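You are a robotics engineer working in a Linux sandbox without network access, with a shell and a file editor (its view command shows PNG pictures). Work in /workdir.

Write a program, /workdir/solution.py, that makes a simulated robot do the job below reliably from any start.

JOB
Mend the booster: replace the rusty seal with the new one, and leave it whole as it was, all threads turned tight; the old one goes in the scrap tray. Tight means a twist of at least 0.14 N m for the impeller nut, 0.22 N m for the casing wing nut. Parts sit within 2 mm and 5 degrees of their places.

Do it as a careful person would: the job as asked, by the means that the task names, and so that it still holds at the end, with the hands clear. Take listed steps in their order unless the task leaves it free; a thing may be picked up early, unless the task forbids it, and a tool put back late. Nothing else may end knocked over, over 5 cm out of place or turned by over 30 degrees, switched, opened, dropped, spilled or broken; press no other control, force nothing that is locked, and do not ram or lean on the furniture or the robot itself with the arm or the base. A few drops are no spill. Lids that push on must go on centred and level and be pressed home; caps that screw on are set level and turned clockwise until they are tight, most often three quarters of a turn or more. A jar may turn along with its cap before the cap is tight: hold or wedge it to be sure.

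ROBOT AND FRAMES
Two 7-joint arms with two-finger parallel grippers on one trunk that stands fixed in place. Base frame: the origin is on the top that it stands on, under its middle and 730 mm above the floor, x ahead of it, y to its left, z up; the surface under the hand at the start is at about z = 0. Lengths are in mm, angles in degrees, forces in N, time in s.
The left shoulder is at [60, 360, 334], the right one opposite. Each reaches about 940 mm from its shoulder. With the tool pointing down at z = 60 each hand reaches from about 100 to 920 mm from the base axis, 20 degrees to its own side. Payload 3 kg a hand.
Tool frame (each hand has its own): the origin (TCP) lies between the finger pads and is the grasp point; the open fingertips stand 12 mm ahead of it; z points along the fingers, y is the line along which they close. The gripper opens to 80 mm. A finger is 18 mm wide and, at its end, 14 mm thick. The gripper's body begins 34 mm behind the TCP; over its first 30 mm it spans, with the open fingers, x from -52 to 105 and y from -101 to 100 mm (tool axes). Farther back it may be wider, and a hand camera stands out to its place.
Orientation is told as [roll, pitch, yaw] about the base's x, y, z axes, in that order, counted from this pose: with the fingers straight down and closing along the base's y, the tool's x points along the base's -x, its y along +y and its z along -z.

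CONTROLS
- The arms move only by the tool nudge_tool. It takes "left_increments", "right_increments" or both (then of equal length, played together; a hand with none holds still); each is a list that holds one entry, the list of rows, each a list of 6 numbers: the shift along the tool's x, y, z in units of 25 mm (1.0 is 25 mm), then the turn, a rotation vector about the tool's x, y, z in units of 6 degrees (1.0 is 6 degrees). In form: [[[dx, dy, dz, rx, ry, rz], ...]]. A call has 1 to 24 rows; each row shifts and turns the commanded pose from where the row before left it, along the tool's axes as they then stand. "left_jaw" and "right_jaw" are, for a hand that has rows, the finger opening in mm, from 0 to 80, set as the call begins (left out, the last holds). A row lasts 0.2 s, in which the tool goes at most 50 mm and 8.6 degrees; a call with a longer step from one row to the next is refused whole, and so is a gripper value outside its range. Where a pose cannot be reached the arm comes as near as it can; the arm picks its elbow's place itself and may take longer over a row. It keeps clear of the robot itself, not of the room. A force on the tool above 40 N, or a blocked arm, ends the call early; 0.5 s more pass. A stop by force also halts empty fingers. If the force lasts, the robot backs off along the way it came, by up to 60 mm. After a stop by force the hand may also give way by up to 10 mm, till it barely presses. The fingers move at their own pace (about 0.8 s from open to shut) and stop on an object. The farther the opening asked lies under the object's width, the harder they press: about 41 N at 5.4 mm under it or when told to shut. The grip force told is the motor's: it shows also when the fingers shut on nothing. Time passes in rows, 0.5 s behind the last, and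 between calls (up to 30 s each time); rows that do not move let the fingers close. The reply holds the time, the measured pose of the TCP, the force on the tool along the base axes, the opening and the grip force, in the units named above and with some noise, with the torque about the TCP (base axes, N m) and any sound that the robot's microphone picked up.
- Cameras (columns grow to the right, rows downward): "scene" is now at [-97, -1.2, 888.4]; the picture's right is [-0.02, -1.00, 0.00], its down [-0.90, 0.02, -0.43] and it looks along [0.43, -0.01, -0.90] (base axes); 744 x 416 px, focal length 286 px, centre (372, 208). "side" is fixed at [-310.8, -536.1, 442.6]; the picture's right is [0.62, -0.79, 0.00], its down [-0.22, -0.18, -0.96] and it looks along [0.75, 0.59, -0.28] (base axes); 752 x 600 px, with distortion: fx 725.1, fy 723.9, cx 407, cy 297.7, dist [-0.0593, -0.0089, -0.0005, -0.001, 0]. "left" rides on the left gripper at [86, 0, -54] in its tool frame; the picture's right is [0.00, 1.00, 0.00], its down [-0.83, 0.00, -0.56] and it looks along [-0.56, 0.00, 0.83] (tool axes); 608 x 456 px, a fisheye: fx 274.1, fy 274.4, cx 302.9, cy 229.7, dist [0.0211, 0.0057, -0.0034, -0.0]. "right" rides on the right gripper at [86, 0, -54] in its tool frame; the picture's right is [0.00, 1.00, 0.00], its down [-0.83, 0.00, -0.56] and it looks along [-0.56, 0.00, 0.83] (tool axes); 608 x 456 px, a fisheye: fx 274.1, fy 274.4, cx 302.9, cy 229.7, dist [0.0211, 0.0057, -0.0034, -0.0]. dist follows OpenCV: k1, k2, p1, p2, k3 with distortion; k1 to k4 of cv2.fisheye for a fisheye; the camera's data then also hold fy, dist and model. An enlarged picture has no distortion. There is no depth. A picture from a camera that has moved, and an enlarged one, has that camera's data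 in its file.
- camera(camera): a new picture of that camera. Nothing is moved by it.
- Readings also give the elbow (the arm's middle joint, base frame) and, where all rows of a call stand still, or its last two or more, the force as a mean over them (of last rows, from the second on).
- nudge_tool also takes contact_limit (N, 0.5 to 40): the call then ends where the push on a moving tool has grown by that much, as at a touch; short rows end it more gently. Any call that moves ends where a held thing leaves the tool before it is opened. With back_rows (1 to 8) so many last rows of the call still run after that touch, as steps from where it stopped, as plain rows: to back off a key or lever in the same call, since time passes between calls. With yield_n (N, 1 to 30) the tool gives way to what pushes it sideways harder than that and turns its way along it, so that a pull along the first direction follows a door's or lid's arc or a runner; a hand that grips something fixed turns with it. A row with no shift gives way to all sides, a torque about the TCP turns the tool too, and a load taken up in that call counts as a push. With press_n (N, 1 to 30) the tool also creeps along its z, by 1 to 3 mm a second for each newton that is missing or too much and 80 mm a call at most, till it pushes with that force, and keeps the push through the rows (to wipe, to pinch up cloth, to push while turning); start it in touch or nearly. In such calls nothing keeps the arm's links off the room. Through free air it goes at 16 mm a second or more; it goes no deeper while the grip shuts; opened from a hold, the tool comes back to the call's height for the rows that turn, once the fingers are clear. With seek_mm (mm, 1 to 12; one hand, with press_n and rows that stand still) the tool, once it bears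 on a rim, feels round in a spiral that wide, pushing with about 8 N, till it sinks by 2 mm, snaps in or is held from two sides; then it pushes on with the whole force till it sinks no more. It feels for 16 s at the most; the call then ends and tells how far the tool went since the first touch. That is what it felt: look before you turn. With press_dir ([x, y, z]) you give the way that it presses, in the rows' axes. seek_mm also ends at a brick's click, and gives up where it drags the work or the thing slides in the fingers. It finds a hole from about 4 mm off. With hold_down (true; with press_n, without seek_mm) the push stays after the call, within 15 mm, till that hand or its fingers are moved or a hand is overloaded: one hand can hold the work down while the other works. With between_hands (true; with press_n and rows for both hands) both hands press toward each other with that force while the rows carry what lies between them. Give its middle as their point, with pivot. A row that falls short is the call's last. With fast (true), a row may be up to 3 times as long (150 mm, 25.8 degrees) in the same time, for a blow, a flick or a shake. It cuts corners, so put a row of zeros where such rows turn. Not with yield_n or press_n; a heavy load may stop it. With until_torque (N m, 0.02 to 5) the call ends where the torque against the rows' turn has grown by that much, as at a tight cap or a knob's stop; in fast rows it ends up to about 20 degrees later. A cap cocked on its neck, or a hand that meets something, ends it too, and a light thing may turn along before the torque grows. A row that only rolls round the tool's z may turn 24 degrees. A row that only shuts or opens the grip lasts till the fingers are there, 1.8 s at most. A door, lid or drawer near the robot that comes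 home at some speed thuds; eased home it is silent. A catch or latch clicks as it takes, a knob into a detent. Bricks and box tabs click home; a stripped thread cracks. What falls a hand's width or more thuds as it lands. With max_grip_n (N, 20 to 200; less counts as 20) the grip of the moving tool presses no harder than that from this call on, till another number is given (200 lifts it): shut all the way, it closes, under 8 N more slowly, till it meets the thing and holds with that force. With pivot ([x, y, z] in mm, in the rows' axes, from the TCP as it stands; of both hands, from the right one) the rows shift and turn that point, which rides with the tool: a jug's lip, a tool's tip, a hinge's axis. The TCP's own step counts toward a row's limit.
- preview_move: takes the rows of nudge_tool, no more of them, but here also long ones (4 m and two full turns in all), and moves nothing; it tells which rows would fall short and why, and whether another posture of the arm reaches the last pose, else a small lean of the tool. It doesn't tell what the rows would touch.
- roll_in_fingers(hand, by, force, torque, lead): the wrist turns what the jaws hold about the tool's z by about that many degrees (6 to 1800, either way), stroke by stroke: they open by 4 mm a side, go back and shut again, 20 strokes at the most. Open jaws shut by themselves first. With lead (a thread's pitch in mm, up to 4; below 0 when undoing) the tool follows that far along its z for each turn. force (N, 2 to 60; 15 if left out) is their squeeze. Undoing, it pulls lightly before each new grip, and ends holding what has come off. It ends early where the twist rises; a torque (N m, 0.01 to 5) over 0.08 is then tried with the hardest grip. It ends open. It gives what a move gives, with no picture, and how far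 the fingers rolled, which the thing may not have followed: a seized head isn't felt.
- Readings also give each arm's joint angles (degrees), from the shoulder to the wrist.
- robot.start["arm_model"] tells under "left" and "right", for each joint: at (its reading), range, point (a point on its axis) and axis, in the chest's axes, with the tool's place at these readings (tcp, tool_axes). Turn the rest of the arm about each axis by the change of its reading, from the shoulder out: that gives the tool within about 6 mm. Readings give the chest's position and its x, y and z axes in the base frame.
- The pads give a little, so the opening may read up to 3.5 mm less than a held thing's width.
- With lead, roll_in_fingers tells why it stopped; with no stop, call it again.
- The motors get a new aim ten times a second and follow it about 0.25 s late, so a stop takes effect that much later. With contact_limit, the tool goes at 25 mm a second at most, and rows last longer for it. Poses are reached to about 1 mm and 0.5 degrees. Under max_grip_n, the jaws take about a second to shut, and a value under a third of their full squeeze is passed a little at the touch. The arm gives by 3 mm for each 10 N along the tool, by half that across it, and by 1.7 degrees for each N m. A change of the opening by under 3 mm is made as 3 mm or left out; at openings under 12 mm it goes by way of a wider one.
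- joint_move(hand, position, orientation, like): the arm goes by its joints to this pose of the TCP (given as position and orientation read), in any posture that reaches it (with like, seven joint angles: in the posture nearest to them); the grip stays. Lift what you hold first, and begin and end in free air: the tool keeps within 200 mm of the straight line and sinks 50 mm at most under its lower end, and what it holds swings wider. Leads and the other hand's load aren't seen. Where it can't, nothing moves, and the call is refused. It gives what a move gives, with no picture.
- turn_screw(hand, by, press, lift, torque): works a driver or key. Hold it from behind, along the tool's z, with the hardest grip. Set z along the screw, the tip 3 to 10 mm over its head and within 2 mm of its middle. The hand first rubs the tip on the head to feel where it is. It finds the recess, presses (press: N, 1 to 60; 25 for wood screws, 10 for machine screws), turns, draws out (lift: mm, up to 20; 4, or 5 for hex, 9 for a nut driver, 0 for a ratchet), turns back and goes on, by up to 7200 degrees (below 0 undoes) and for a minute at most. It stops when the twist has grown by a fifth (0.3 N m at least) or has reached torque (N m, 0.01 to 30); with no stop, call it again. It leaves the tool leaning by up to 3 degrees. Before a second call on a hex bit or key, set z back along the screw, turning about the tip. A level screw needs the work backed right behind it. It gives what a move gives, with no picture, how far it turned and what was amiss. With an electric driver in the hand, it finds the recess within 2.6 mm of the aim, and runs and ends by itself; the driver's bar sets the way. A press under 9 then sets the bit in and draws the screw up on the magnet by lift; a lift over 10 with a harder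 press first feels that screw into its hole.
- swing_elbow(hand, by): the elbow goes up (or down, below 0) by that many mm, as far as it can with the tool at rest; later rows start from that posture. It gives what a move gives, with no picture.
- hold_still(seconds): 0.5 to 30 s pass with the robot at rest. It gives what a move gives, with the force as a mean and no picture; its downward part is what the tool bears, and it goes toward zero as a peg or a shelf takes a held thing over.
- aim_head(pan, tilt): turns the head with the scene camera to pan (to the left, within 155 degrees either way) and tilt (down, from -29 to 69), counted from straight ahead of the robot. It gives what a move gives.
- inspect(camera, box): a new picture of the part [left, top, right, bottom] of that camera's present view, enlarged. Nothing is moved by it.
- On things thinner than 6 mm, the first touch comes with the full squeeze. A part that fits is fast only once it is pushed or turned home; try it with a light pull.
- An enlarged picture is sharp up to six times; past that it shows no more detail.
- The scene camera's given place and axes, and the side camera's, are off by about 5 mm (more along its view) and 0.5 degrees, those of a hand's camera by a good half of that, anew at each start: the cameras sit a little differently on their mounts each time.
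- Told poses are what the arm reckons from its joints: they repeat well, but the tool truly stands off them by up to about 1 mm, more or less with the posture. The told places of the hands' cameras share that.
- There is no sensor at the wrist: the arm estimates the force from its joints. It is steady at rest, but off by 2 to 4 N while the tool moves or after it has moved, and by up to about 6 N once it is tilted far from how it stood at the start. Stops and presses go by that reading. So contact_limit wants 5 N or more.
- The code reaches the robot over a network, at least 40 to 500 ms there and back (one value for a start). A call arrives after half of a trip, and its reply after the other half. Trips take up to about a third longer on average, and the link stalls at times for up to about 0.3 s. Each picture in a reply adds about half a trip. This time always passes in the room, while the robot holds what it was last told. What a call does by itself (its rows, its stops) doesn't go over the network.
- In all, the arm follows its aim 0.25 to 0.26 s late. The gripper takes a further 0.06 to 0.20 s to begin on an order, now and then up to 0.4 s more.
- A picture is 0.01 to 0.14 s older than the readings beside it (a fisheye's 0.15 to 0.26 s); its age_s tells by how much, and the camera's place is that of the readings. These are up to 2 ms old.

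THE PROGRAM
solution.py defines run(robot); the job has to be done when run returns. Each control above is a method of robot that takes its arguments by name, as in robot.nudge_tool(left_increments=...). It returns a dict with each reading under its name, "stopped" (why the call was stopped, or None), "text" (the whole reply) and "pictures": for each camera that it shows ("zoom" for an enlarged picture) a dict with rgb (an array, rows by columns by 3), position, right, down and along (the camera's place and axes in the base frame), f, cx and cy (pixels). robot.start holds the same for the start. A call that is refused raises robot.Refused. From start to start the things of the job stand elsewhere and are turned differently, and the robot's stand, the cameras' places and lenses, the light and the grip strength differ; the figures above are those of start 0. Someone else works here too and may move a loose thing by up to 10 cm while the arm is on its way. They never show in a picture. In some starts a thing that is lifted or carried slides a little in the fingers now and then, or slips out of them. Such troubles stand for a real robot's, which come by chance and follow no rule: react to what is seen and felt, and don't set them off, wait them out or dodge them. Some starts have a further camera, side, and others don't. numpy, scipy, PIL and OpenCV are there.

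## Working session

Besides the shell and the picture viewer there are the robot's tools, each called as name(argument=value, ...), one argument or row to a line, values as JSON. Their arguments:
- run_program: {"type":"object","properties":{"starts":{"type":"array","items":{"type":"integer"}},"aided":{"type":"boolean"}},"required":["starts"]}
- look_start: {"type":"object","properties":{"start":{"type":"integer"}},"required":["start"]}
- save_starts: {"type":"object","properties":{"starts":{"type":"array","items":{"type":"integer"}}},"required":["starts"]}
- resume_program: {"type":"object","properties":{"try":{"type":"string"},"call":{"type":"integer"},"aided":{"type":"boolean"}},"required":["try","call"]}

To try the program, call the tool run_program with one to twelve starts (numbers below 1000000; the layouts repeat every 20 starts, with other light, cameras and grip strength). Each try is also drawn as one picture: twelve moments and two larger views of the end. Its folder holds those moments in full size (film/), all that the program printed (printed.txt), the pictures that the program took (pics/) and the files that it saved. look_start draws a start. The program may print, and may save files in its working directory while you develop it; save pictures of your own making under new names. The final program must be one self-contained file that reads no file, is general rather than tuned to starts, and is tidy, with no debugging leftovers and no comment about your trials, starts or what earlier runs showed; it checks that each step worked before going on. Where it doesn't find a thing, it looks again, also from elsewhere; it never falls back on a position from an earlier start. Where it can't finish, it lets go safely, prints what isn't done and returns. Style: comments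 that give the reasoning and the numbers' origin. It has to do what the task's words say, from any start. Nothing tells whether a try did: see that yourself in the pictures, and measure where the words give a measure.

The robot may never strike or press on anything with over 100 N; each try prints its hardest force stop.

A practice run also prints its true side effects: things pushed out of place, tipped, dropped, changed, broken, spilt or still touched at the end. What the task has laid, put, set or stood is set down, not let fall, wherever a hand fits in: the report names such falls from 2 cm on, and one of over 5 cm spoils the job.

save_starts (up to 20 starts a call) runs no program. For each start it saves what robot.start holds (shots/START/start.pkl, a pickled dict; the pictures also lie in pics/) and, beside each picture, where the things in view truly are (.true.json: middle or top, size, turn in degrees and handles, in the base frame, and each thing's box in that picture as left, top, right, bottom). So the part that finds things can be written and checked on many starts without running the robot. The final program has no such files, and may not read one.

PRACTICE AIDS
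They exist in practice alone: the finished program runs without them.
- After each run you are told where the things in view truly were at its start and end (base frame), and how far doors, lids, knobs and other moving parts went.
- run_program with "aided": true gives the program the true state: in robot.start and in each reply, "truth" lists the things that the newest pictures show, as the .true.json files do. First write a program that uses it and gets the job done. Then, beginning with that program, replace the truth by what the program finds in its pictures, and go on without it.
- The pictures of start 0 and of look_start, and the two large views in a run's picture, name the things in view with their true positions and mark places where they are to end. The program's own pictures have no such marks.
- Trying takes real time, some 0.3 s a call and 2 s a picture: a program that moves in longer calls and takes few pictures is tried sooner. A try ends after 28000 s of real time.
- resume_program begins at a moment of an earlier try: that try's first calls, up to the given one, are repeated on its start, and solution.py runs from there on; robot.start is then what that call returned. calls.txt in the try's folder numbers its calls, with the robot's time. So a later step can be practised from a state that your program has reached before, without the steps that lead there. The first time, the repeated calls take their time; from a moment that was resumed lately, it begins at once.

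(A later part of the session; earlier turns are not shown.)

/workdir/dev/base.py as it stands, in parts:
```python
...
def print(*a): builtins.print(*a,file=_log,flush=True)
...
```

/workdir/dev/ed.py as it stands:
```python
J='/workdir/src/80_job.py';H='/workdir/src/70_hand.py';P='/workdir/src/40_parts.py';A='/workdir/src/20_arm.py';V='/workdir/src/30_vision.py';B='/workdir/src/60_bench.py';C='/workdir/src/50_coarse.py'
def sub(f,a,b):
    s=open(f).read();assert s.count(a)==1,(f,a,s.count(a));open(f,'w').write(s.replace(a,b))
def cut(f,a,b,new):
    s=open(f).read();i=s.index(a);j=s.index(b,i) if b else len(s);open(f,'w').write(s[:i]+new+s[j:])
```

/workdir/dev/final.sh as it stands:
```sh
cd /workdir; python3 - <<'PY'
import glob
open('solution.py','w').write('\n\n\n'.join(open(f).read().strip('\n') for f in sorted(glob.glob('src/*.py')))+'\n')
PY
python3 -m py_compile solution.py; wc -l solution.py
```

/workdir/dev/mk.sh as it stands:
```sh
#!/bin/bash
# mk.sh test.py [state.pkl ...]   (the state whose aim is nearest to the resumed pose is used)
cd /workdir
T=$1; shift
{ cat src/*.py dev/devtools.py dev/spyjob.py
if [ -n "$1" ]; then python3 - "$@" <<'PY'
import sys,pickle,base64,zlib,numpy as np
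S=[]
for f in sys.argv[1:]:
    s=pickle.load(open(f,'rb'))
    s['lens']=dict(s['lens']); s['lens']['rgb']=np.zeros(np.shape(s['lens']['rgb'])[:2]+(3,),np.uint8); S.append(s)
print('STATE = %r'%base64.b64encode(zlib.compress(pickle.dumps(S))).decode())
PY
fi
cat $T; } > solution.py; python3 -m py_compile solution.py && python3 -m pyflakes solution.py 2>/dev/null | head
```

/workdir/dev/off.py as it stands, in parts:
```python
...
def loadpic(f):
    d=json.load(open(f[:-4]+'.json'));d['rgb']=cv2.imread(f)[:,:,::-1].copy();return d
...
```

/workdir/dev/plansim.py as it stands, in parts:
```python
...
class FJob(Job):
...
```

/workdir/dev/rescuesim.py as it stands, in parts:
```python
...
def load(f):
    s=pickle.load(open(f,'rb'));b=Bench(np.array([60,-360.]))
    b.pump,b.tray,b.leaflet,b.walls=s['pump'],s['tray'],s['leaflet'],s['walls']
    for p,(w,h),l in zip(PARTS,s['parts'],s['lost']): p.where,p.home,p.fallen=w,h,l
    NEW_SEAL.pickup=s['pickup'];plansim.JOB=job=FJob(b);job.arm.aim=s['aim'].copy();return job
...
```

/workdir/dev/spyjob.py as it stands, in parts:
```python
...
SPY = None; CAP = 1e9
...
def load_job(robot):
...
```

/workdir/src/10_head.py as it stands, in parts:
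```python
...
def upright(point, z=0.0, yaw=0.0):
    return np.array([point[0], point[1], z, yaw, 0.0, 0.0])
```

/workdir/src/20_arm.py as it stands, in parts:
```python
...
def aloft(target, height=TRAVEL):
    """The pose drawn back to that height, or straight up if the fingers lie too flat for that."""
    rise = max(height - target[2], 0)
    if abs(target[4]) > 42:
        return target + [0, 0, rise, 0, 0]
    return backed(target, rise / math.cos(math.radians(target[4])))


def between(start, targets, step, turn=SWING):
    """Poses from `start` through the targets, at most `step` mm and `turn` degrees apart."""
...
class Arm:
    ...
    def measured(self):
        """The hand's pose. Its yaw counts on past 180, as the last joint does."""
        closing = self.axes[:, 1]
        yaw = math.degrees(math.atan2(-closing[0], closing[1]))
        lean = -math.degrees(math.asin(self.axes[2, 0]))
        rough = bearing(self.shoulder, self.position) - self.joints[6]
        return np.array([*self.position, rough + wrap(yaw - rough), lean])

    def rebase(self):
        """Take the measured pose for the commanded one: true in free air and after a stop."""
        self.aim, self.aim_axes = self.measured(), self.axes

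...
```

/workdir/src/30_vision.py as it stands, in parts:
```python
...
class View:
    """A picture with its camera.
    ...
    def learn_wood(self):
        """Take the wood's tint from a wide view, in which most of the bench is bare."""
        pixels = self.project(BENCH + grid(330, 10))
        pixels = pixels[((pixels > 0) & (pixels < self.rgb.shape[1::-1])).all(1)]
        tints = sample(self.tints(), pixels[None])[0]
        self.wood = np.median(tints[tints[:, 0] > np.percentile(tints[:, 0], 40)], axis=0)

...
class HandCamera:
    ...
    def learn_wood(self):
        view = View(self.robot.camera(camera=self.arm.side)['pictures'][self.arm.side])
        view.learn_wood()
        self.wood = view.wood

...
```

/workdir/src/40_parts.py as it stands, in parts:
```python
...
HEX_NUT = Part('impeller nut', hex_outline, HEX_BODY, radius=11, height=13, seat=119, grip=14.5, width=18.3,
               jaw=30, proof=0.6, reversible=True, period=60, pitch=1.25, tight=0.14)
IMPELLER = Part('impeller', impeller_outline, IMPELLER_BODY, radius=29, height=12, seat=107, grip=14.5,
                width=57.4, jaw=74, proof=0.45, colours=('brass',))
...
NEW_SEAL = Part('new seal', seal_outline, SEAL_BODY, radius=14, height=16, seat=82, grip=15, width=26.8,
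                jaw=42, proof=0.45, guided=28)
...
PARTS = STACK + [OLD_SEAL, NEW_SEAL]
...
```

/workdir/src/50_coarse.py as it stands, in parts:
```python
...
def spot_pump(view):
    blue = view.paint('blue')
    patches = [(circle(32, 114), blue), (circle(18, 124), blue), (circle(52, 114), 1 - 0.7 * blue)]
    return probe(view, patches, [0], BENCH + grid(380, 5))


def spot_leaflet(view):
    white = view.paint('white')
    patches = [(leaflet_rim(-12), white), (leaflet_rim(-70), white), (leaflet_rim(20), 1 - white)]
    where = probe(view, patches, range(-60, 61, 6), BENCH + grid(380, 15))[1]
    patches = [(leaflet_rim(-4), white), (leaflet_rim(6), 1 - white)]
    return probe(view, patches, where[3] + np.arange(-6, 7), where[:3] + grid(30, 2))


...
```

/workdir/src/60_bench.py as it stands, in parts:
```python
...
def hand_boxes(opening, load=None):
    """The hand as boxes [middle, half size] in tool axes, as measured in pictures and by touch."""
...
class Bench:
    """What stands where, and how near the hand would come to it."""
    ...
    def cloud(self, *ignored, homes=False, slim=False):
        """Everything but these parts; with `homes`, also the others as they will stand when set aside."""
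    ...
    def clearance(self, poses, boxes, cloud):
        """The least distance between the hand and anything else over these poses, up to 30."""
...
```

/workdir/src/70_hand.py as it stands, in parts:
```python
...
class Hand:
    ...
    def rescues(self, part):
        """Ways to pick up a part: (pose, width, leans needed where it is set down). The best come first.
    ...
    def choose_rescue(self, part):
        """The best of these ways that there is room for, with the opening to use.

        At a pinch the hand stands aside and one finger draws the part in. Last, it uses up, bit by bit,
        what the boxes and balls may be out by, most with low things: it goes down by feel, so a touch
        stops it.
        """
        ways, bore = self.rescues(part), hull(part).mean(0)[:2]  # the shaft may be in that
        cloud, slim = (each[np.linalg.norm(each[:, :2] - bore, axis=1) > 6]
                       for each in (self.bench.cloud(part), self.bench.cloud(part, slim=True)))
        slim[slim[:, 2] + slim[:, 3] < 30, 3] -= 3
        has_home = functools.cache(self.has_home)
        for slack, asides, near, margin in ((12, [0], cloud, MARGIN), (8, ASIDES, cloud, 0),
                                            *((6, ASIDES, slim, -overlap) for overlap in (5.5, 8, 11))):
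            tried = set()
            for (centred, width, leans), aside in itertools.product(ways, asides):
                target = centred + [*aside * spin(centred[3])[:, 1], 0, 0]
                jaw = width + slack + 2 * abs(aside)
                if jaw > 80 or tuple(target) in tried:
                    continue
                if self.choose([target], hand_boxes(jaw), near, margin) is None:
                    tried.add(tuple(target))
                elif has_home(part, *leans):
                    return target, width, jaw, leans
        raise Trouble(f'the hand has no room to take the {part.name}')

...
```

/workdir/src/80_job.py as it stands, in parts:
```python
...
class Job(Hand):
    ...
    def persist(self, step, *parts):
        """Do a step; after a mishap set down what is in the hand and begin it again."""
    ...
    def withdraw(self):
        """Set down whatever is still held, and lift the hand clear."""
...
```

```bash
cd /workdir && python3 dev/tw3.py 'runs/090_*' | cut -c1-250; tail -4 runs/074_start512/calls.txt; cat > dev/t59.py <<'EOF'
def run(robot):
    job = load_job(robot)
    job.arm.aim = job.arm.measured(); job.arm.rebase()
    print([(p.name, np.round(p.where[:3])) for p in PARTS], job.arm.aim)
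    HEX_NUT.where = upright((135, -45), 0, 0)
    IMPELLER.where, IMPELLER.fallen = upright((319, -23), 0, 0), True
    try:
        job.persist(job.remove, IMPELLER); print('DONE', SPY.n)
    except Trouble as e: print('TROUBLE', e)
    job.withdraw()
EOF
bash dev/mk.sh dev/t59.py runs/090_start512/state_remove_impeller.pkl; grep -n "def measured" -A10 src/20_arm.py
```

```text
643 994.0 s nudge_tool
644 994.4 s inspect
645 1002.3 s inspect
646 1005.4 s nudge_tool
66:    def measured(self):
67-        """The hand's pose. Its yaw counts on past 180, as the last joint does."""
68-        closing = self.axes[:, 1]
69-        yaw = math.degrees(math.atan2(-closing[0], closing[1]))
70-        lean = -math.degrees(math.asin(self.axes[2, 0]))
71-        rough = bearing(self.shoulder, self.position) - self.joints[6]
72-        return np.array([*self.position, rough + wrap(yaw - rough), lean])
73-
74-    def rebase(self):
75-        """Take the measured pose for the commanded one: true in free air and after a stop."""
76-        self.aim, self.aim_axes = self.measured(), self.axesTraceback (most recent call last):
  File "/workdir/dev/tw3.py", line 16, in <module>
    print(d[-3:],'g%.0f'%grip,'hex',' '.join('%.2f(%d)'%(np.mean(r[1][-5:]),len(r[1])) for r in h[1:]),'adv',np.round(-np.diff([r[2] for r in h[1:]])),'imp',imp[-1:],'| wings',' '.join('%s%.2f/%.2f'%(r[0],*r[1][-2:]) if len(r[1])>1 else r[0]+'ONE' for r in w),'share %.2f'%min(r[3] for r in rounds))
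                                                                                                                                                                                                                                                                                 ~~~^^^^^^^^^^^^^^^^^^^^^^
ValueError: min() iterable argument is empty
```

resume_program(
  try="074_start512",
  call=701,
  aided=true,
)

```text
refused: call: 1 to 646 in that try
```

resume_program(
  try="074_start512",
  call=645,
  aided=true,
)

```text
start 512: the program ran to its end; ended at 1119 s after 64 calls; force stops 0; side effects: none; picture: runs/091_start512/film.png
truly, at the start (base frame, mm): new seal middle [105.0, 128.0, 8.0], turned -45.0 degrees; blue booster casing middle [243.0, 90.0, 116.0], turned -90.0 degrees; impeller nut middle [255.0, 90.0, 125.0], turned -90.0 degrees; casing wing nut middle [255.0, 148.0, 137.0], turned -90.0 degrees; casing wing nut middle [255.0, 32.0, 137.0], turned -90.0 degrees; scrap tray top [238.0, -51.0, 4.0], turned 12.0 degrees; booster pump leaflet middle [465.0, -4.0, 133.0], turned -84.0 degrees
truly, at the end (base frame, mm): new seal middle [105.0, 128.0, 8.0], turned -45.0 degrees; white seal spacer middle [255.0, 90.0, 103.0], turned -90.0 degrees; closed pump impeller middle [508.0, -360.0, 6.0], turned -63.0 degrees; blue booster casing middle [385.0, -354.0, 34.0], turned -30.0 degrees; impeller nut middle [135.0, -45.0, 7.0], turned 0.0 degrees; casing wing nut middle [255.0, 254.0, 10.0], turned -89.0 degrees; casing wing nut middle [329.0, 286.0, 10.0], turned -99.0 degrees; rusty seal middle [255.0, 90.0, 90.0], turned -90.0 degrees; scrap tray top [234.0, -51.0, 4.0], turned 11.0 degrees; cream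 cooling fan middle [375.0, -535.0, 10.0], turned -90.0 degrees; yellow pole coil middle [264.0, -514.0, 20.0], turned 0.0 degrees; booster pump leaflet middle [465.0, -4.0, 133.0], turned -84.0 degrees
[('left wing nut', array([255., 255.,   0.])), ('right wing nut', array([330., 285.,   0.])), ('casing', array([ 391., -345.,    0.])), ('impeller nut', array([133., -52.,   0.])), ('impeller', array([255.,  90., 107.])), ('spacer', array([255.,  90.,  98.])), ('rusty seal', array([255.,  90.,  82.])), ('new seal', array([106., 129.,   0.]))] [319.5        -23.2        214.6         30.30034907   0.2       ]
salvage impeller tilt 0 lean 0 (0,) 20
DONE 63
```

```bash
cd /workdir && cat dev/tw3.py | head -15
```

```text
import re,glob,sys,json,numpy as np
np.set_printoptions(suppress=True)
for d in sorted(glob.glob(sys.argv[1])):
    idle=[]; rounds=[]; cur=None; step=''; grip=0
    for l in open(d+'/log.txt'):
        if l.startswith('STEP'): step=l.split()[1]
        if l.startswith('FIT pump') and step=='tighten':
            cur=[]; t=re.search(r'true \[(.*)\]',l)
            rounds.append((l.split()[2][0],cur,float(t[1].split()[3]) if t else np.nan,float(re.search(r'share ([\d.]+)',l)[1])))
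        m=re.search(r'#(\d+) t\d+ nudge r (\d+) .* Mz ([-\d.]+) op ([\d.]+) g ([\d.]+)',l)
        if m and 'until_torque' in l:
            grip=float(m[5])
            (cur if step=='tighten' else idle).append(float(m[3])-(np.median(idle[-10:]) if step=='tighten' else 0))
    P=json.load(open(d+'/pics.json')); imp=[t['yaw'] for p in P for t in p.get('truth') or [] if t['name']=='closed pump impeller']
    h=[r for r in rounds if r[0]=='i']; w=[r for r in rounds if r[0]!='i']
```

```bash
cd /workdir && sed -i "s/step=l.split()\[1\]/step=l.split()[1][:7]/" dev/tw3.py; python3 dev/tw3.py 'runs/090_*' | cut -c1-260; ls runs/089_*/*.pkl runs/091_*/*.pkl; grep -h "^HOLD" runs/089_*/log.txt runs/091_*/log.txt; cat > /tmp/need.py <<'EOF'
import sys,pickle,re; sys.path.insert(0,'/workdir/dev')
import plansim
from plansim import *
for d in sys.argv[1:]:
    s=pickle.load(open(glob.glob(d+'/state_hold*')[0],'rb'))
    b=Bench(np.array([60,-360.])); b.pump,b.tray,b.leaflet,b.walls=s['pump'],s['tray'],s['leaflet'],s['walls']
    for p,(w,h),l in zip(PARTS,s['parts'],s['lost']): p.where,p.home,p.fallen=w,h,l
    NEW_SEAL.pickup=s['pickup']; plansim.JOB=job=FJob(b); job.arm.aim=s['aim']
    part=[p for p in PARTS if p.fallen][0]
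    t,w,jaw,l=job.choose_rescue(part)
    slim=b.cloud(part,slim=True); slim[slim[:, 2] + slim[:, 3] < 30, 3] -= 3
    print(d,t,w,jaw,b.leaflet,b.tray,[round(b.clearance([t],hand_boxes(jaw)[k:k+1],slim),1) for k in range(5)], round(b.clearance(between(aloft(t),[t],3),hand_boxes(jaw),slim),1))
EOF
python3 /tmp/need.py runs/089_start424 runs/091_start512; grep -A14 "^HOLD" runs/091_start512/log.txt | grep -c . ; grep -h "contact_limit" runs/089_*/log.txt runs/091_*/log.txt | cut -c1-150 | head -30
```

```text
495 g36 hex 0.33(15) 0.38(5) 0.36(3) 0.47(3) adv [13.  3.  2.] imp [-89.0] | wings l0.15/0.57 r0.49/0.60 l0.49/0.88 r0.54/0.67 share 0.70
512 g26 hex 0.34(12) 0.32(9) 0.39(9) 0.58(1) adv [10.  5.  4.] imp [-89.0] | wings l0.46/0.74 r0.23/0.59 l0.40/0.64 r0.55/0.68 share 0.75
runs/089_start424/state_hold_17.pkl
runs/089_start424/state_remove_spacer.pkl
runs/091_start512/state_hold_18.pkl
runs/091_start512/state_remove_impeller.pkl
HOLD spacer [384.89 -27.26  12.4  160.     0.  ] 21.76 67.76 (0,)
HOLD impeller [319.12 -22.51  12.4  -20.     0.  ] 57.95 63.95 (0,)
runs/089_start424 [384.89 -27.26  12.4  160.     0.  ] 21.763117850313634 67.76311785031363 [454.17   4.76   0.    -4.     0.     0.  ] [ 285.17 -161.24    0.     90.      0.      0.  ] [np.float64(9.7), np.float64(13.4), np.float64(1.2), np.float64(-3.5), np.float64(13.4)] -3.5
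runs/091_start512 [319.12 -22.51  12.4  -20.     0.  ] 57.95366723564087 63.95366723564087 [371.11 -17.01   0.     5.     0.     0.  ] [238.11 -52.01   0.    13.     0.     0.  ] [np.float64(0.4), np.float64(-2.6), np.float64(1.9), np.float64(-0.5), np.float64(25.8)] -2.6
15
  #27 t696 nudge r 24 contact_limit=8 [384.5, -27.5, 166.9] [0.5, -0.1, 160.3] F [-0.5, -0.3, -0.2] Mz 0.18 op 67.5 g 0.0 q [38, 2, 8, 144, -1, 35, -1
  #28 t697 nudge r 3 contact_limit=8 [384.5, -27.6, 163.1] [0.5, -0.1, 160.3] F [0.8, -0.2, -0.6] Mz 0.15 op 67.5 g 0.0 q [38, 3, 8, 144, -1, 34, -114
  #29 t703 nudge r 24 contact_limit=8 [384.4, -28.3, 114.6] [0.5, -0.1, 160.3] F [2.2, -0.4, 0.0] Mz 0.16 op 67.5 g 0.1 q [38, 10, 8, 144, -3, 27, -11
  #30 t704 nudge r 3 contact_limit=8 [384.2, -28.4, 110.7] [0.5, -0.1, 160.3] F [0.8, -0.2, 1.0] Mz 0.14 op 67.5 g 0.1 q [38, 10, 8, 144, -3, 26, -112
  #31 t710 nudge r 24 contact_limit=8 [384.2, -28.3, 62.7] [0.5, -0.1, 160.3] F [0.9, 0.4, -0.3] Mz 0.3 op 67.5 g 0.0 q [38, 18, 6, 143, -6, 19, -110]
  #32 t711 nudge r 3 contact_limit=8 [384.4, -28.3, 58.8] [0.5, -0.1, 160.3] F [0.9, 0.8, -0.3] Mz 0.27 op 67.5 g 0.0 q [38, 19, 6, 143, -7, 19, -110]
  #33 t716 nudge r 24 contact_limit=8 [384.5, -28.4, 13.2] [0.2, 1.1, 160.2] F [-1.3, 0.5, 4.7] Mz 0.32 op 67.5 g 0.0 q [42, 27, 2, 141, -10, 12, -106
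  #34 t718 nudge r 3 contact_limit=8 [384.6, -27.7, 12.7] [0.0, 1.0, 160.2] F [2.0, -1.4, 0.8] Mz 0.19 op 67.5 g 0.0 q [42, 27, 3, 141, -10, 12, -106]
  #44 t735 nudge r 7 contact_limit=8 [381.8, -131.0, 18.8] [0.0, -1.0, -19.9] F [0.1, 0.4, 0.3] Mz 0.19 op 20.7 g 42.5 q [31, 21, 2, 154, -16, 5, 68] 
  #45 t738 nudge r 10 contact_limit=6 [382.3, -131.4, 12.9] [0.0, -1.0, -19.9] F [1.1, -0.2, 0.3] Mz 0.17 op 20.7 g 41.8 q [31, 22, 1, 153, -16, 4, 68
  #29 t1051 nudge r 24 contact_limit=8 [320.1, -21.9, 167.0] [0.2, 0.0, -20.5] F [0.0, 0.3, 1.4] Mz 0.15 op 64.1 g 0.0 q [44, -4, 8, 151, 1, 32, 72] e
  #30 t1052 nudge r 3 contact_limit=8 [320.1, -21.6, 163.1] [0.2, 0.0, -20.5] F [0.3, 0.4, 1.7] Mz -0.02 op 64.1 g 0.1 q [44, -3, 8, 151, 1, 31, 72] e
  #31 t1058 nudge r 24 contact_limit=8 [320.4, -21.7, 114.9] [0.2, 0.0, -20.5] F [0.1, 0.8, 1.0] Mz -0.03 op 64.1 g 0.0 q [44, 5, 8, 152, -2, 23, 74] 
  #32 t1059 nudge r 3 contact_limit=8 [320.1, -22.1, 111.1] [0.2, 0.0, -20.5] F [0.8, 0.1, 1.0] Mz -0.04 op 64.1 g 0.1 q [44, 6, 8, 152, -2, 23, 74] e
  #33 t1064 nudge r 24 contact_limit=8 [320.3, -21.9, 63.3] [0.2, 0.0, -20.5] F [0.3, -0.9, 0.4] Mz 0.01 op 64.1 g 0.1 q [45, 14, 6, 150, -6, 15, 77] 
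  #34 t1066 nudge r 3 contact_limit=8 [320.4, -22.0, 59.4] [0.2, 0.0, -20.5] F [0.5, -0.8, 0.0] Mz 0.04 op 64.1 g 0.1 q [45, 15, 6, 150, -6, 14, 77] e
  #35 t1071 nudge r 24 contact_limit=8 [320.8, -21.6, 12.4] [0.0, 0.0, -20.5] F [2.4, 1.4, 3.4] Mz 0.22 op 64.1 g 0.0 q [48, 24, 3, 148, -8, 8, 79] el
  #36 t1073 nudge r 3 contact_limit=8 [320.9, -21.6, 12.5] [0.1, 0.0, -20.5] F [0.3, 1.2, 1.6] Mz 0.04 op 64.1 g 0.0 q [48, 24, 3, 148, -8, 8, 79] el 
  #47 t1091 nudge r 7 contact_limit=8 [509.5, -359.1, 19.1] [0.0, 0.0, 39.7] F [0.7, 0.9, -0.8] Mz 0.06 op 57.2 g 25.4 q [15, 25, -11, 144, 22, 12, -5
  #48 t1094 nudge r 11 contact_limit=6 [509.9, -359.0, 12.6] [0.0, -0.1, 39.6] F [0.8, 1.0, 1.8] Mz 0.06 op 57.2 g 25.6 q [14, 26, -10, 143, 22, 12, -
```

```bash
cd /workdir && cp src/70_hand.py /tmp/70_new.py; for o in "(5.5,)" "(5.5, 8)"; do sed -i "s/for overlap in (.*))):/for overlap in $o)):/" src/70_hand.py; grep -n "for overlap" src/70_hand.py; for d in runs/089_start424 runs/091_start512; do python3 /tmp/need.py $d 2>&1 | tail -1 | cut -c1-150; done; done; cp /tmp/70_new.py src/70_hand.py; ls runs/074_start512/pics | head -12; grep -n "def spot_leaflet" -A22 src/50_coarse.py
```

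```text
346:                                            *((6, ASIDES, slim, -overlap) for overlap in (5.5,))):
runs/089_start424 [384.89 -27.26  12.4  160.     0.  ] 21.763117850313634 67.76311785031363 [454.17   4.76   0.    -4.     0.     0.  ] [ 285.17 -161.
runs/091_start512 [319.12 -22.51  12.4  -20.     0.  ] 57.95366723564087 63.95366723564087 [371.11 -17.01   0.     5.     0.     0.  ] [238.11 -52.01 
346:                                            *((6, ASIDES, slim, -overlap) for overlap in (5.5, 8))):
runs/089_start424 [384.89 -27.26  12.4  160.     0.  ] 21.763117850313634 67.76311785031363 [454.17   4.76   0.    -4.     0.     0.  ] [ 285.17 -161.
runs/091_start512 [319.12 -22.51  12.4  -20.     0.  ] 57.95366723564087 63.95366723564087 [371.11 -17.01   0.     5.     0.     0.  ] [238.11 -52.01 
000_left.json
000_left.png
000_right.json
000_right.png
000_scene.json
000_scene.png
000_side.json
000_side.png
005_scene.json
005_scene.png
008_right.json
008_right.png
19:def spot_leaflet(view):
20-    white = view.paint('white')
21-    patches = [(leaflet_rim(-12), white), (leaflet_rim(-70), white), (leaflet_rim(20), 1 - white)]
22-    where = probe(view, patches, range(-60, 61, 6), BENCH + grid(380, 15))[1]
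23-    patches = [(leaflet_rim(-4), white), (leaflet_rim(6), 1 - white)]
24-    return probe(view, patches, where[3] + np.arange(-6, 7), where[:3] + grid(30, 2))
25-
26-
27-def spot_tray(view, around=BENCH, reach=380):
28-    """A red patch of about its size first, then its rim, which is 4.5 wide round a floor of 100 x 80."""
29-    red = view.paint('red')
30-    patches = [(rectangle(50, 40, 15, 6), red), (rectangle(25, 20, 4, 2), red),
31-               (rectangle(64, 54, 15, 6), 1 - 0.8 * red)]
32-    where = probe(view, patches, range(0, 180, 15), around + grid(reach, 8))[1]
33-    patches = [(rectangle(52.5, 42.5, 25, 12), red), (rectangle(58, 48, 25, 12), 1 - 0.8 * red)]
34-    return probe(view, patches, where[3] + np.arange(-30, 31, 2), where[:3] + grid(14, 1))
35-
36-
37-def spot_seal(view):
38-    """Only a first guess: a grey dot of its size with wood all round."""
39-    return probe(view, [(circle(9, 12), view.paint('grey')), (circle(23, 8), view.paint('wood'))],
40-                 [0], BENCH + grid(380, 3))
41-
```

```bash
cd /workdir && tail -75 runs/074_start512/calls.txt | awk '{printf "%s:%s:%s ", $1,$2,substr($4,1,3)}'; echo; ls runs/074_start512/pics/*.png | tail -30 | xargs -n1 basename | tr '\n' ' '; cat > /tmp/l512.py <<'EOF'
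import sys,pickle,re; sys.path.insert(0,'/workdir/dev')
import plansim
from plansim import *
for r in ('074_start512','090_start512'):
    head=View(loadpic(sorted(glob.glob('/workdir/runs/%s/pics/00[1-9]_scene.png'%r))[0])); head.learn_wood()
    p,l=spot_pump(head),spot_leaflet(head); print(r,p,l, l[1][:2]+[255.3,90]-p[1][:2])
for f in sorted(glob.glob('/workdir/runs/074_start512/pics/*.json'))[-16:]:
    d=json.load(open(f)); p=np.array(d['position']); a=np.array(d['along']); print(os.path.basename(f), np.round(p), np.round(p-a*(p[2]-6)/a[2]))
EOF
python3 /tmp/l512.py
```

```text
572:846.9:nud 573:852.5:nud 574:853.9:nud 575:857.3:nud 576:858.3:nud 577:859.5:nud 578:859.7:pre 579:861.5:nud 580:861.8:pre 581:863.8:nud 582:864.1:ins 583:864.5:pre 584:864.9:pre 585:868.4:nud 586:868.7:ins 587:877.3:ins 588:878.7:pre 589:879.3:pre 590:879.8:pre 591:880.1:pre 592:880.4:pre 593:884.6:nud 594:885.6:swi 595:885.9:ins 596:886.3:pre 597:891.5:nud 598:897.0:nud 599:898.4:nud 600:904.0:nud 601:905.4:nud 602:910.9:nud 603:912.3:nud 604:915.9:nud 605:916.8:nud 606:918.2:nud 607:918.5:pre 608:920.3:nud 609:920.5:pre 610:925.5:nud 611:925.8:ins 612:926.2:pre 613:926.5:pre 614:930.0:nud 615:930.3:ins 616:939.4:ins 617:940.9:pre 618:941.5:pre 619:942.1:pre 620:942.4:pre 621:942.7:pre 622:947.1:nud 623:948.1:swi 624:948.4:ins 625:948.8:pre 626:953.8:nud 627:959.3:nud 628:960.9:nud 629:966.5:nud 630:968.0:nud 631:973.6:nud 632:975.3:nud 633:980.0:nud 634:981.0:nud 635:982.3:nud 636:982.6:pre 637:984.4:nud 638:984.7:pre 639:989.4:nud 640:989.7:ins 641:990.1:pre 642:990.4:pre 643:994.0:nud 644:994.4:ins 645:1002.3:ins 646:1005.4:nud 
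415_zoom.png 472_zoom.png 476_zoom.png 490_zoom.png 493_zoom.png 495_zoom.png 511_zoom.png 515_zoom.png 519_zoom.png 523_zoom.png 527_zoom.png 531_zoom.png 535_zoom.png 540_zoom.png 588_zoom.png 606_zoom.png 610_zoom.png 611_zoom.png 619_zoom.png 636_zoom.png 640_zoom.png 641_zoom.png 649_zoom.png 666_zoom.png 670_zoom.png 671_zoom.png 679_zoom.png 696_zoom.png 700_zoom.png 701_zoom.png 074_start512 (0.7634663944844245, array([265., 105.,   0.,   0.,   0.,   0.])) (0.7325101015378408, array([383.,  -2.,   0.,   5.,   0.,   0.])) [373.3 -17. ]
090_start512 (0.756681528477138, array([265., 105.,   0.,   0.,   0.,   0.])) (0.7353599071502686, array([381.,  -2.,   0.,   5.,   0.,   0.])) [371.3 -17. ]
588_zoom.json [ 569. -434.  270.] [ 479. -279.    6.]
606_zoom.json [362. -97. 270.] [272.  59.   6.]
610_zoom.json [245. -67. 269.] [402.  25.   6.]
611_zoom.json [245. -67. 269.] [402.  25.   6.]
619_zoom.json [ 553. -434.  270.] [ 463. -278.    6.]
636_zoom.json [363. -95. 270.] [273.  60.   6.]
640_zoom.json [246. -65. 270.] [403.  24.   6.]
641_zoom.json [246. -65. 270.] [402.  24.   6.]
649_zoom.json [ 551. -435.  270.] [ 463. -279.    6.]
666_zoom.json [362. -96. 270.] [274.  58.   6.]
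670_zoom.json [246. -65. 270.] [401.  24.   6.]
671_zoom.json [246. -65. 270.] [401.  24.   6.]
679_zoom.json [ 552. -435.  271.] [ 463. -279.    6.]
696_zoom.json [360. -96. 270.] [272.  59.   6.]
700_zoom.json [246. -67. 269.] [402.  24.   6.]
701_zoom.json [246. -67. 269.] [402.  25.   6.]
```

```bash
cd /workdir && sed -n '430,575p' runs/074_start512/calls.txt | grep -v preview | awk '{printf "%s:%s:%s ", $1,$2,substr($4,1,3)}'; echo; head -2 runs/074_start512/calls.txt; cat > solution.py <<'EOF'
def run(robot):
    s = robot.start
    print({k: s.get(k) for k in ('right_position', 'right_orientation', 'right_ft_force', 'right_moment', 'right_opening', 'right_joint angles', 'stopped')})
EOF
```

```text
430:603.2:nud 431:604.4:nud 432:605.5:nud 433:607.3:nud 434:609.2:nud 435:611.1:nud 436:612.7:nud 439:614.9:nud 441:619.6:nud 442:619.8:ins 444:624.6:nud 445:625.0:ins 446:626.8:nud 447:627.0:ins 448:628.9:nud 449:630.0:nud 450:631.2:nud 451:633.0:nud 452:634.7:nud 453:637.0:nud 454:638.2:nud 456:641.3:nud 457:642.9:nud 460:644.6:nud 462:648.5:nud 463:648.7:ins 465:653.6:nud 466:653.9:ins 469:656.9:nud 470:657.2:ins 473:661.2:nud 474:661.5:ins 477:675.0:nud 478:675.4:ins 481:679.4:nud 482:679.7:ins 485:686.0:nud 486:686.2:ins 489:690.3:nud 490:690.6:ins 536:768.8:nud 537:769.0:ins 539:773.7:nud 540:774.9:nud 541:780.5:nud 542:782.0:nud 543:787.6:nud 544:789.2:nud 545:794.8:nud 546:796.3:nud 547:799.4:nud 548:800.4:nud 549:801.7:nud 551:803.7:nud 553:806.5:nud 554:806.7:ins 557:810.8:nud 558:811.1:ins 559:820.1:ins 565:828.4:nud 566:828.6:ins 568:833.1:nud 569:838.7:nud 570:840.0:nud 571:845.6:nud 572:846.9:nud 573:852.5:nud 574:853.9:nud 575:857.3:nud 
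1 2.5 s nudge_tool
2 6.0 s nudge_tool
```

resume_program(
  try="074_start512",
  call=575,
  aided=true,
)

```text
start 512: the program ran to its end; ended at 857 s after 0 calls; force stops 0; side effects: sp tray is still touched; picture: runs/092_start512/film.png
truly, at the start (base frame, mm): new seal middle [105.0, 128.0, 8.0], turned -45.0 degrees; blue booster casing middle [243.0, 90.0, 116.0], turned -90.0 degrees; impeller nut middle [255.0, 90.0, 125.0], turned -90.0 degrees; casing wing nut middle [255.0, 148.0, 137.0], turned -90.0 degrees; casing wing nut middle [255.0, 32.0, 137.0], turned -90.0 degrees; scrap tray top [238.0, -51.0, 4.0], turned 12.0 degrees; booster pump leaflet middle [465.0, -4.0, 133.0], turned -84.0 degrees
truly, at the end (base frame, mm): new seal middle [105.0, 128.0, 8.0], turned -45.0 degrees; white seal spacer middle [255.0, 90.0, 103.0], turned -90.0 degrees; closed pump impeller middle [319.0, -23.0, 6.0], turned -123.0 degrees; blue booster casing middle [385.0, -354.0, 34.0], turned -30.0 degrees; impeller nut middle [135.0, -45.0, 7.0], turned 0.0 degrees; casing wing nut middle [255.0, 254.0, 10.0], turned -89.0 degrees; casing wing nut middle [329.0, 286.0, 10.0], turned -99.0 degrees; rusty seal middle [255.0, 90.0, 90.0], turned -90.0 degrees; scrap tray top [238.0, -51.0, 4.0], turned 12.0 degrees; scrap tray middle [238.0, -51.0, 13.0], turned 12.0 degrees; booster pump leaflet middle [465.0, -4.0, 133.0], turned -84.0 degrees
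{'right_position': [319.4, -21.7, 38.7], 'right_orientation': [-0.4, 0.1, 150.2], 'right_ft_force': [0.0, -0.3, 2.8], 'right_moment': [0.31, 0.12, -0.01], 'right_opening': 64.1, 'right_joint angles': [56.4, 19.1, -2.9, 149.6, 4.6, 10.9, -101.0], 'stopped': "stopped in row 13 (right hand): the force on the tool changed by as much as was asked; the commanded pose now lies on the row's line, as far along as the tool got"}
```

```bash
cd /workdir && python3 - <<'EOF'
import sys; sys.path.insert(0,'dev')
from ed import *
sub(H,"for overlap in (5.5, 8, 11))):","for overlap in (1, 3, 5, 7))):")
sub(H,'''        At a pinch the hand stands aside and one finger draws the part in. Last, it uses up, bit by bit,
        what the boxes and balls may be out by, most with low things: it goes down by feel, so a touch
        stops it.
''','''        At a pinch the hand stands aside and one finger draws the part in. Last, it uses up, bit by bit,
        what the boxes and balls are oversize by, most with low things: it goes down by feel, so a touch
        stops it. With an overlap beyond 7 the tray's wall could get between the fingers.
''')
EOF
sed -i 's/^    HEX_NUT.where = upright/    job.bench.leaflet[0] = 373.3; job.arm.jaws(74)\n    HEX_NUT.where = upright/; /print(\[(p.name/d' dev/t59.py; bash dev/mk.sh dev/t59.py runs/090_start512/state_remove_impeller.pkl
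```

```text
(no output)
```

resume_program(
  try="074_start512",
  call=490,
  aided=true,
)

```text
start 512: the program ran to its end; ended at 871 s after 94 calls; force stops 0; side effects: none; picture: runs/093_start512/film.png
truly, at the start (base frame, mm): new seal middle [105.0, 128.0, 8.0], turned -45.0 degrees; blue booster casing middle [243.0, 90.0, 116.0], turned -90.0 degrees; impeller nut middle [255.0, 90.0, 125.0], turned -90.0 degrees; casing wing nut middle [255.0, 148.0, 137.0], turned -90.0 degrees; casing wing nut middle [255.0, 32.0, 137.0], turned -90.0 degrees; scrap tray top [238.0, -51.0, 4.0], turned 12.0 degrees; booster pump leaflet middle [465.0, -4.0, 133.0], turned -84.0 degrees
truly, at the end (base frame, mm): new seal middle [105.0, 128.0, 8.0], turned -45.0 degrees; white seal spacer middle [255.0, 90.0, 103.0], turned -90.0 degrees; closed pump impeller middle [510.0, -359.0, 6.0], turned -63.0 degrees; blue booster casing middle [385.0, -354.0, 34.0], turned -30.0 degrees; impeller nut middle [135.0, -45.0, 7.0], turned 0.0 degrees; casing wing nut middle [255.0, 254.0, 10.0], turned -89.0 degrees; casing wing nut middle [329.0, 286.0, 10.0], turned -99.0 degrees; rusty seal middle [255.0, 90.0, 90.0], turned -90.0 degrees; scrap tray top [234.0, -51.0, 4.0], turned 11.0 degrees; cream cooling fan middle [375.0, -535.0, 10.0], turned -90.0 degrees; yellow pole coil middle [264.0, -514.0, 20.0], turned 0.0 degrees; booster pump leaflet middle [465.0, -4.0, 133.0], turned -84.0 degrees
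salvage impeller tilt 0 lean 0 (0,) 20
salvage impeller tilt 0 lean -15 (0,) 48
DONE 93
```

```bash
cd /workdir && grep -h "^HOLD\|STOP\|stopped" runs/093_*/log.txt | cut -c1-220; grep -h "contact_limit" runs/093_*/log.txt | sed -n '6,9p' | cut -c1-200; cat > /tmp/need2.py <<'EOF'
import sys,pickle,re; sys.path.insert(0,'/workdir/dev')
import plansim
from plansim import *
for f in sorted(glob.glob(sys.argv[1]+'/state_hold*')):
    s=pickle.load(open(f,'rb'))
    b=Bench(np.array([60,-360.])); b.pump,b.tray,b.leaflet,b.walls=s['pump'],s['tray'],s['leaflet'],s['walls']
    for p,(w,h),l in zip(PARTS,s['parts'],s['lost']): p.where,p.home,p.fallen=w,h,l
    NEW_SEAL.pickup=s['pickup']; plansim.JOB=job=FJob(b); job.arm.aim=s['aim']
    part=[p for p in PARTS if p.fallen][0]
    slim=b.cloud(part,slim=True); slim[slim[:, 2] + slim[:, 3] < 30, 3] -= 3
    R=[]
    for c,w,l in {tuple(x[0]):x for x in job.rescues(part)}.values():
        R.append((b.clearance([c],hand_boxes(w+6),slim),c[3],c[4],*[b.clearance([c],hand_boxes(w+6)[k:k+1],slim) for k in range(5)]))
    for r in sorted(R,reverse=True)[:8]: print(np.round(r,1))
    break
EOF
python3 /tmp/need2.py runs/093_start512
```

```text
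HOLD impeller [319.28 -22.67  12.4  -20.     0.  ] 57.95 63.95 (0,)
HOLD impeller [317.22 -21.9   14.31 -20.   -15.  ] 57.95 63.95 (0,)
  #33 t753 nudge r 3 contact_limit=8 [320.4, -21.7, 59.4] [0.0, 0.4, -20.2] F [1.1, 0.5, 1.3] Mz -0.05 op 64.1 g 0.0 q [39, 16, 11, 150, -10, 15, 80] el [177, -245, 617]  
  #34 t757 nudge r 24 contact_limit=8 [320.4, -21.8, 37.8] [-0.3, 0.5, -20.2] F [1.1, 0.7, 1.7] Mz -0.19 op 64.1 g 0.1 q [41, 20, 9, 149, -12, 12, 82] el [190, -231, 604]  14: TOUCH; cmd now lies on t
  #58 t800 nudge r 24 contact_limit=8 [357.0, -35.1, 170.1] [-0.3, 14.8, -20.3] F [0.1, -0.1, -1.2] Mz 0.23 op 64.1 g 0.1 q [45, 1, -1, 143, 19, 44, 50] el [123, -299, 649]  
  #59 t802 nudge r 4 contact_limit=8 [356.4, -35.2, 165.0] [-0.3, 14.8, -20.4] F [-0.3, 0.9, -1.2] Mz 0.22 op 64.1 g 0.0 q [45, 2, 0, 144, 19, 43, 49] el [125, -296, 648]  
[ -2.4 -20.  -15.   -2.4  -0.2   5.9   0.7  22.9]
[ -2.6 -20.    0.    0.6  -2.6   2.2  -0.4  26. ]
[ -2.8 150.  -15.   -1.3  -2.8   5.3   1.1   1.5]
[ -4.7 140.  -15.   -4.7  -2.5   4.4   2.2   2.8]
[ -4.8 -10.  -15.   -0.4   1.9  -4.8  13.   26. ]
[ -4.8 150.    0.   -4.   -2.6   2.9  -4.8  29.2]
[ -5.7 -30.  -15.   -4.7  -2.7  -3.8  -5.7  21.7]
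[ -6.1 -20.   12.    1.9  -2.9  -6.1  -0.4   4.8]
```

```bash
cd /workdir && bash dev/final.sh && python3 dev/lint.py; cp solution.py dev/bak/solution_v15.py; rm -rf dev/bak/src_v15; cp -r src dev/bak/src_v15; diff dev/bak/solution_v14.py solution.py; df -h /workdir | tail -1
```

```text
1972 solution.py
1385,1386c1385,1387
<         At a pinch the hand stands aside and one finger draws the part in. Last, it uses up what the
<         boxes and balls are oversize by, most with low things: it goes down by feel, so a touch stops it.
---
>         At a pinch the hand stands aside and one finger draws the part in. Last, it uses up, bit by bit,
>         what the boxes and balls are oversize by, most with low things: it goes down by feel, so a touch
>         stops it. With an overlap beyond 7 the tray's wall could get between the fingers.
1394c1395
<                                             (6, ASIDES, slim, -5.5)):
---
>                                             *((6, ASIDES, slim, -overlap) for overlap in (1, 3, 5, 7))):
1755,1756c1756,1757
<     def tighten(self, *nuts):
<         """Turn the nuts tight in turn, round after round; one wing nut alone would tilt the casing.
---
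>     def turn_tight(self, nut, step):
>         """Take a fresh, square grip on a nut and turn it till it is tight. Returns its yaw before that.
1758,1759c1759
<         A nut that has stopped a brisk turn still yields to a slow one with a fresh, square grip. Flats
<         slip sooner than wings, so a hex nut gets more rounds; they bring it to about 0.3 N m.
---
>         A nut that has stopped a brisk turn, 8 degrees a step, still yields to a slow one.
1761,1766c1761,1782
<         for step, nut in itertools.product([8] + [1.5] * (4 if HEX_NUT in nuts else 1), nuts):
<             if not self.is_seated(nut):
<                 raise Mishap(f"the {nut.name} isn't to be seen on its seat")
<             self.grip_nut(nut, 40)
<             if not self.drive(nut, 3 * 360, step):  # one that looks seated may still be 2.5 mm up
<                 raise Trouble(f"the {nut.name} doesn't get tight")
---
>         if not self.is_seated(nut):
>             raise Mishap(f"the {nut.name} isn't to be seen on its seat")
>         yaw = nut.where[3]
>         self.grip_nut(nut, 40)
>         if not self.drive(nut, 3 * 360, step):  # one that looks seated may still be 2.5 mm up
>             raise Trouble(f"the {nut.name} doesn't get tight")
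>         return yaw
> 
>     def tighten_wings(self, *nuts):
>         """They take turns, as one alone would tilt the casing."""
>         for step, nut in itertools.product((8, 1.5), nuts):
>             self.turn_tight(nut, step)
> 
>     def tighten_hex(self, nut):
>         """Flats slip sooner than wings, so this takes several grips, and the camera checks the angle.
> 
>         Some 15 degrees past its first stop the nut takes about 0.3 N m, twice what is asked.
>         """
>         self.turn_tight(nut, 8)
>         yaws = [self.turn_tight(nut, 1.5) for _ in range(4)]
>         while -wrap(np.diff(yaws), nut.period).sum() < 15 and len(yaws) < 12:  # or till it yields no more
>             yaws.append(self.turn_tight(nut, 1.5))
1848c1864
<             yaw += 17
---
>             yaw += 20
1924c1940
<                 ('tighten the impeller nut', self.tighten, HEX_NUT),
---
>                 ('tighten the impeller nut', self.tighten_hex, HEX_NUT),
1926c1942
<                 ('tighten the wing nuts', self.tighten, LEFT_NUT, RIGHT_NUT),
---
>                 ('tighten the wing nuts', self.tighten_wings, LEFT_NUT, RIGHT_NUT),
/dev/vda        252G  7.5G   74G  10% /
```

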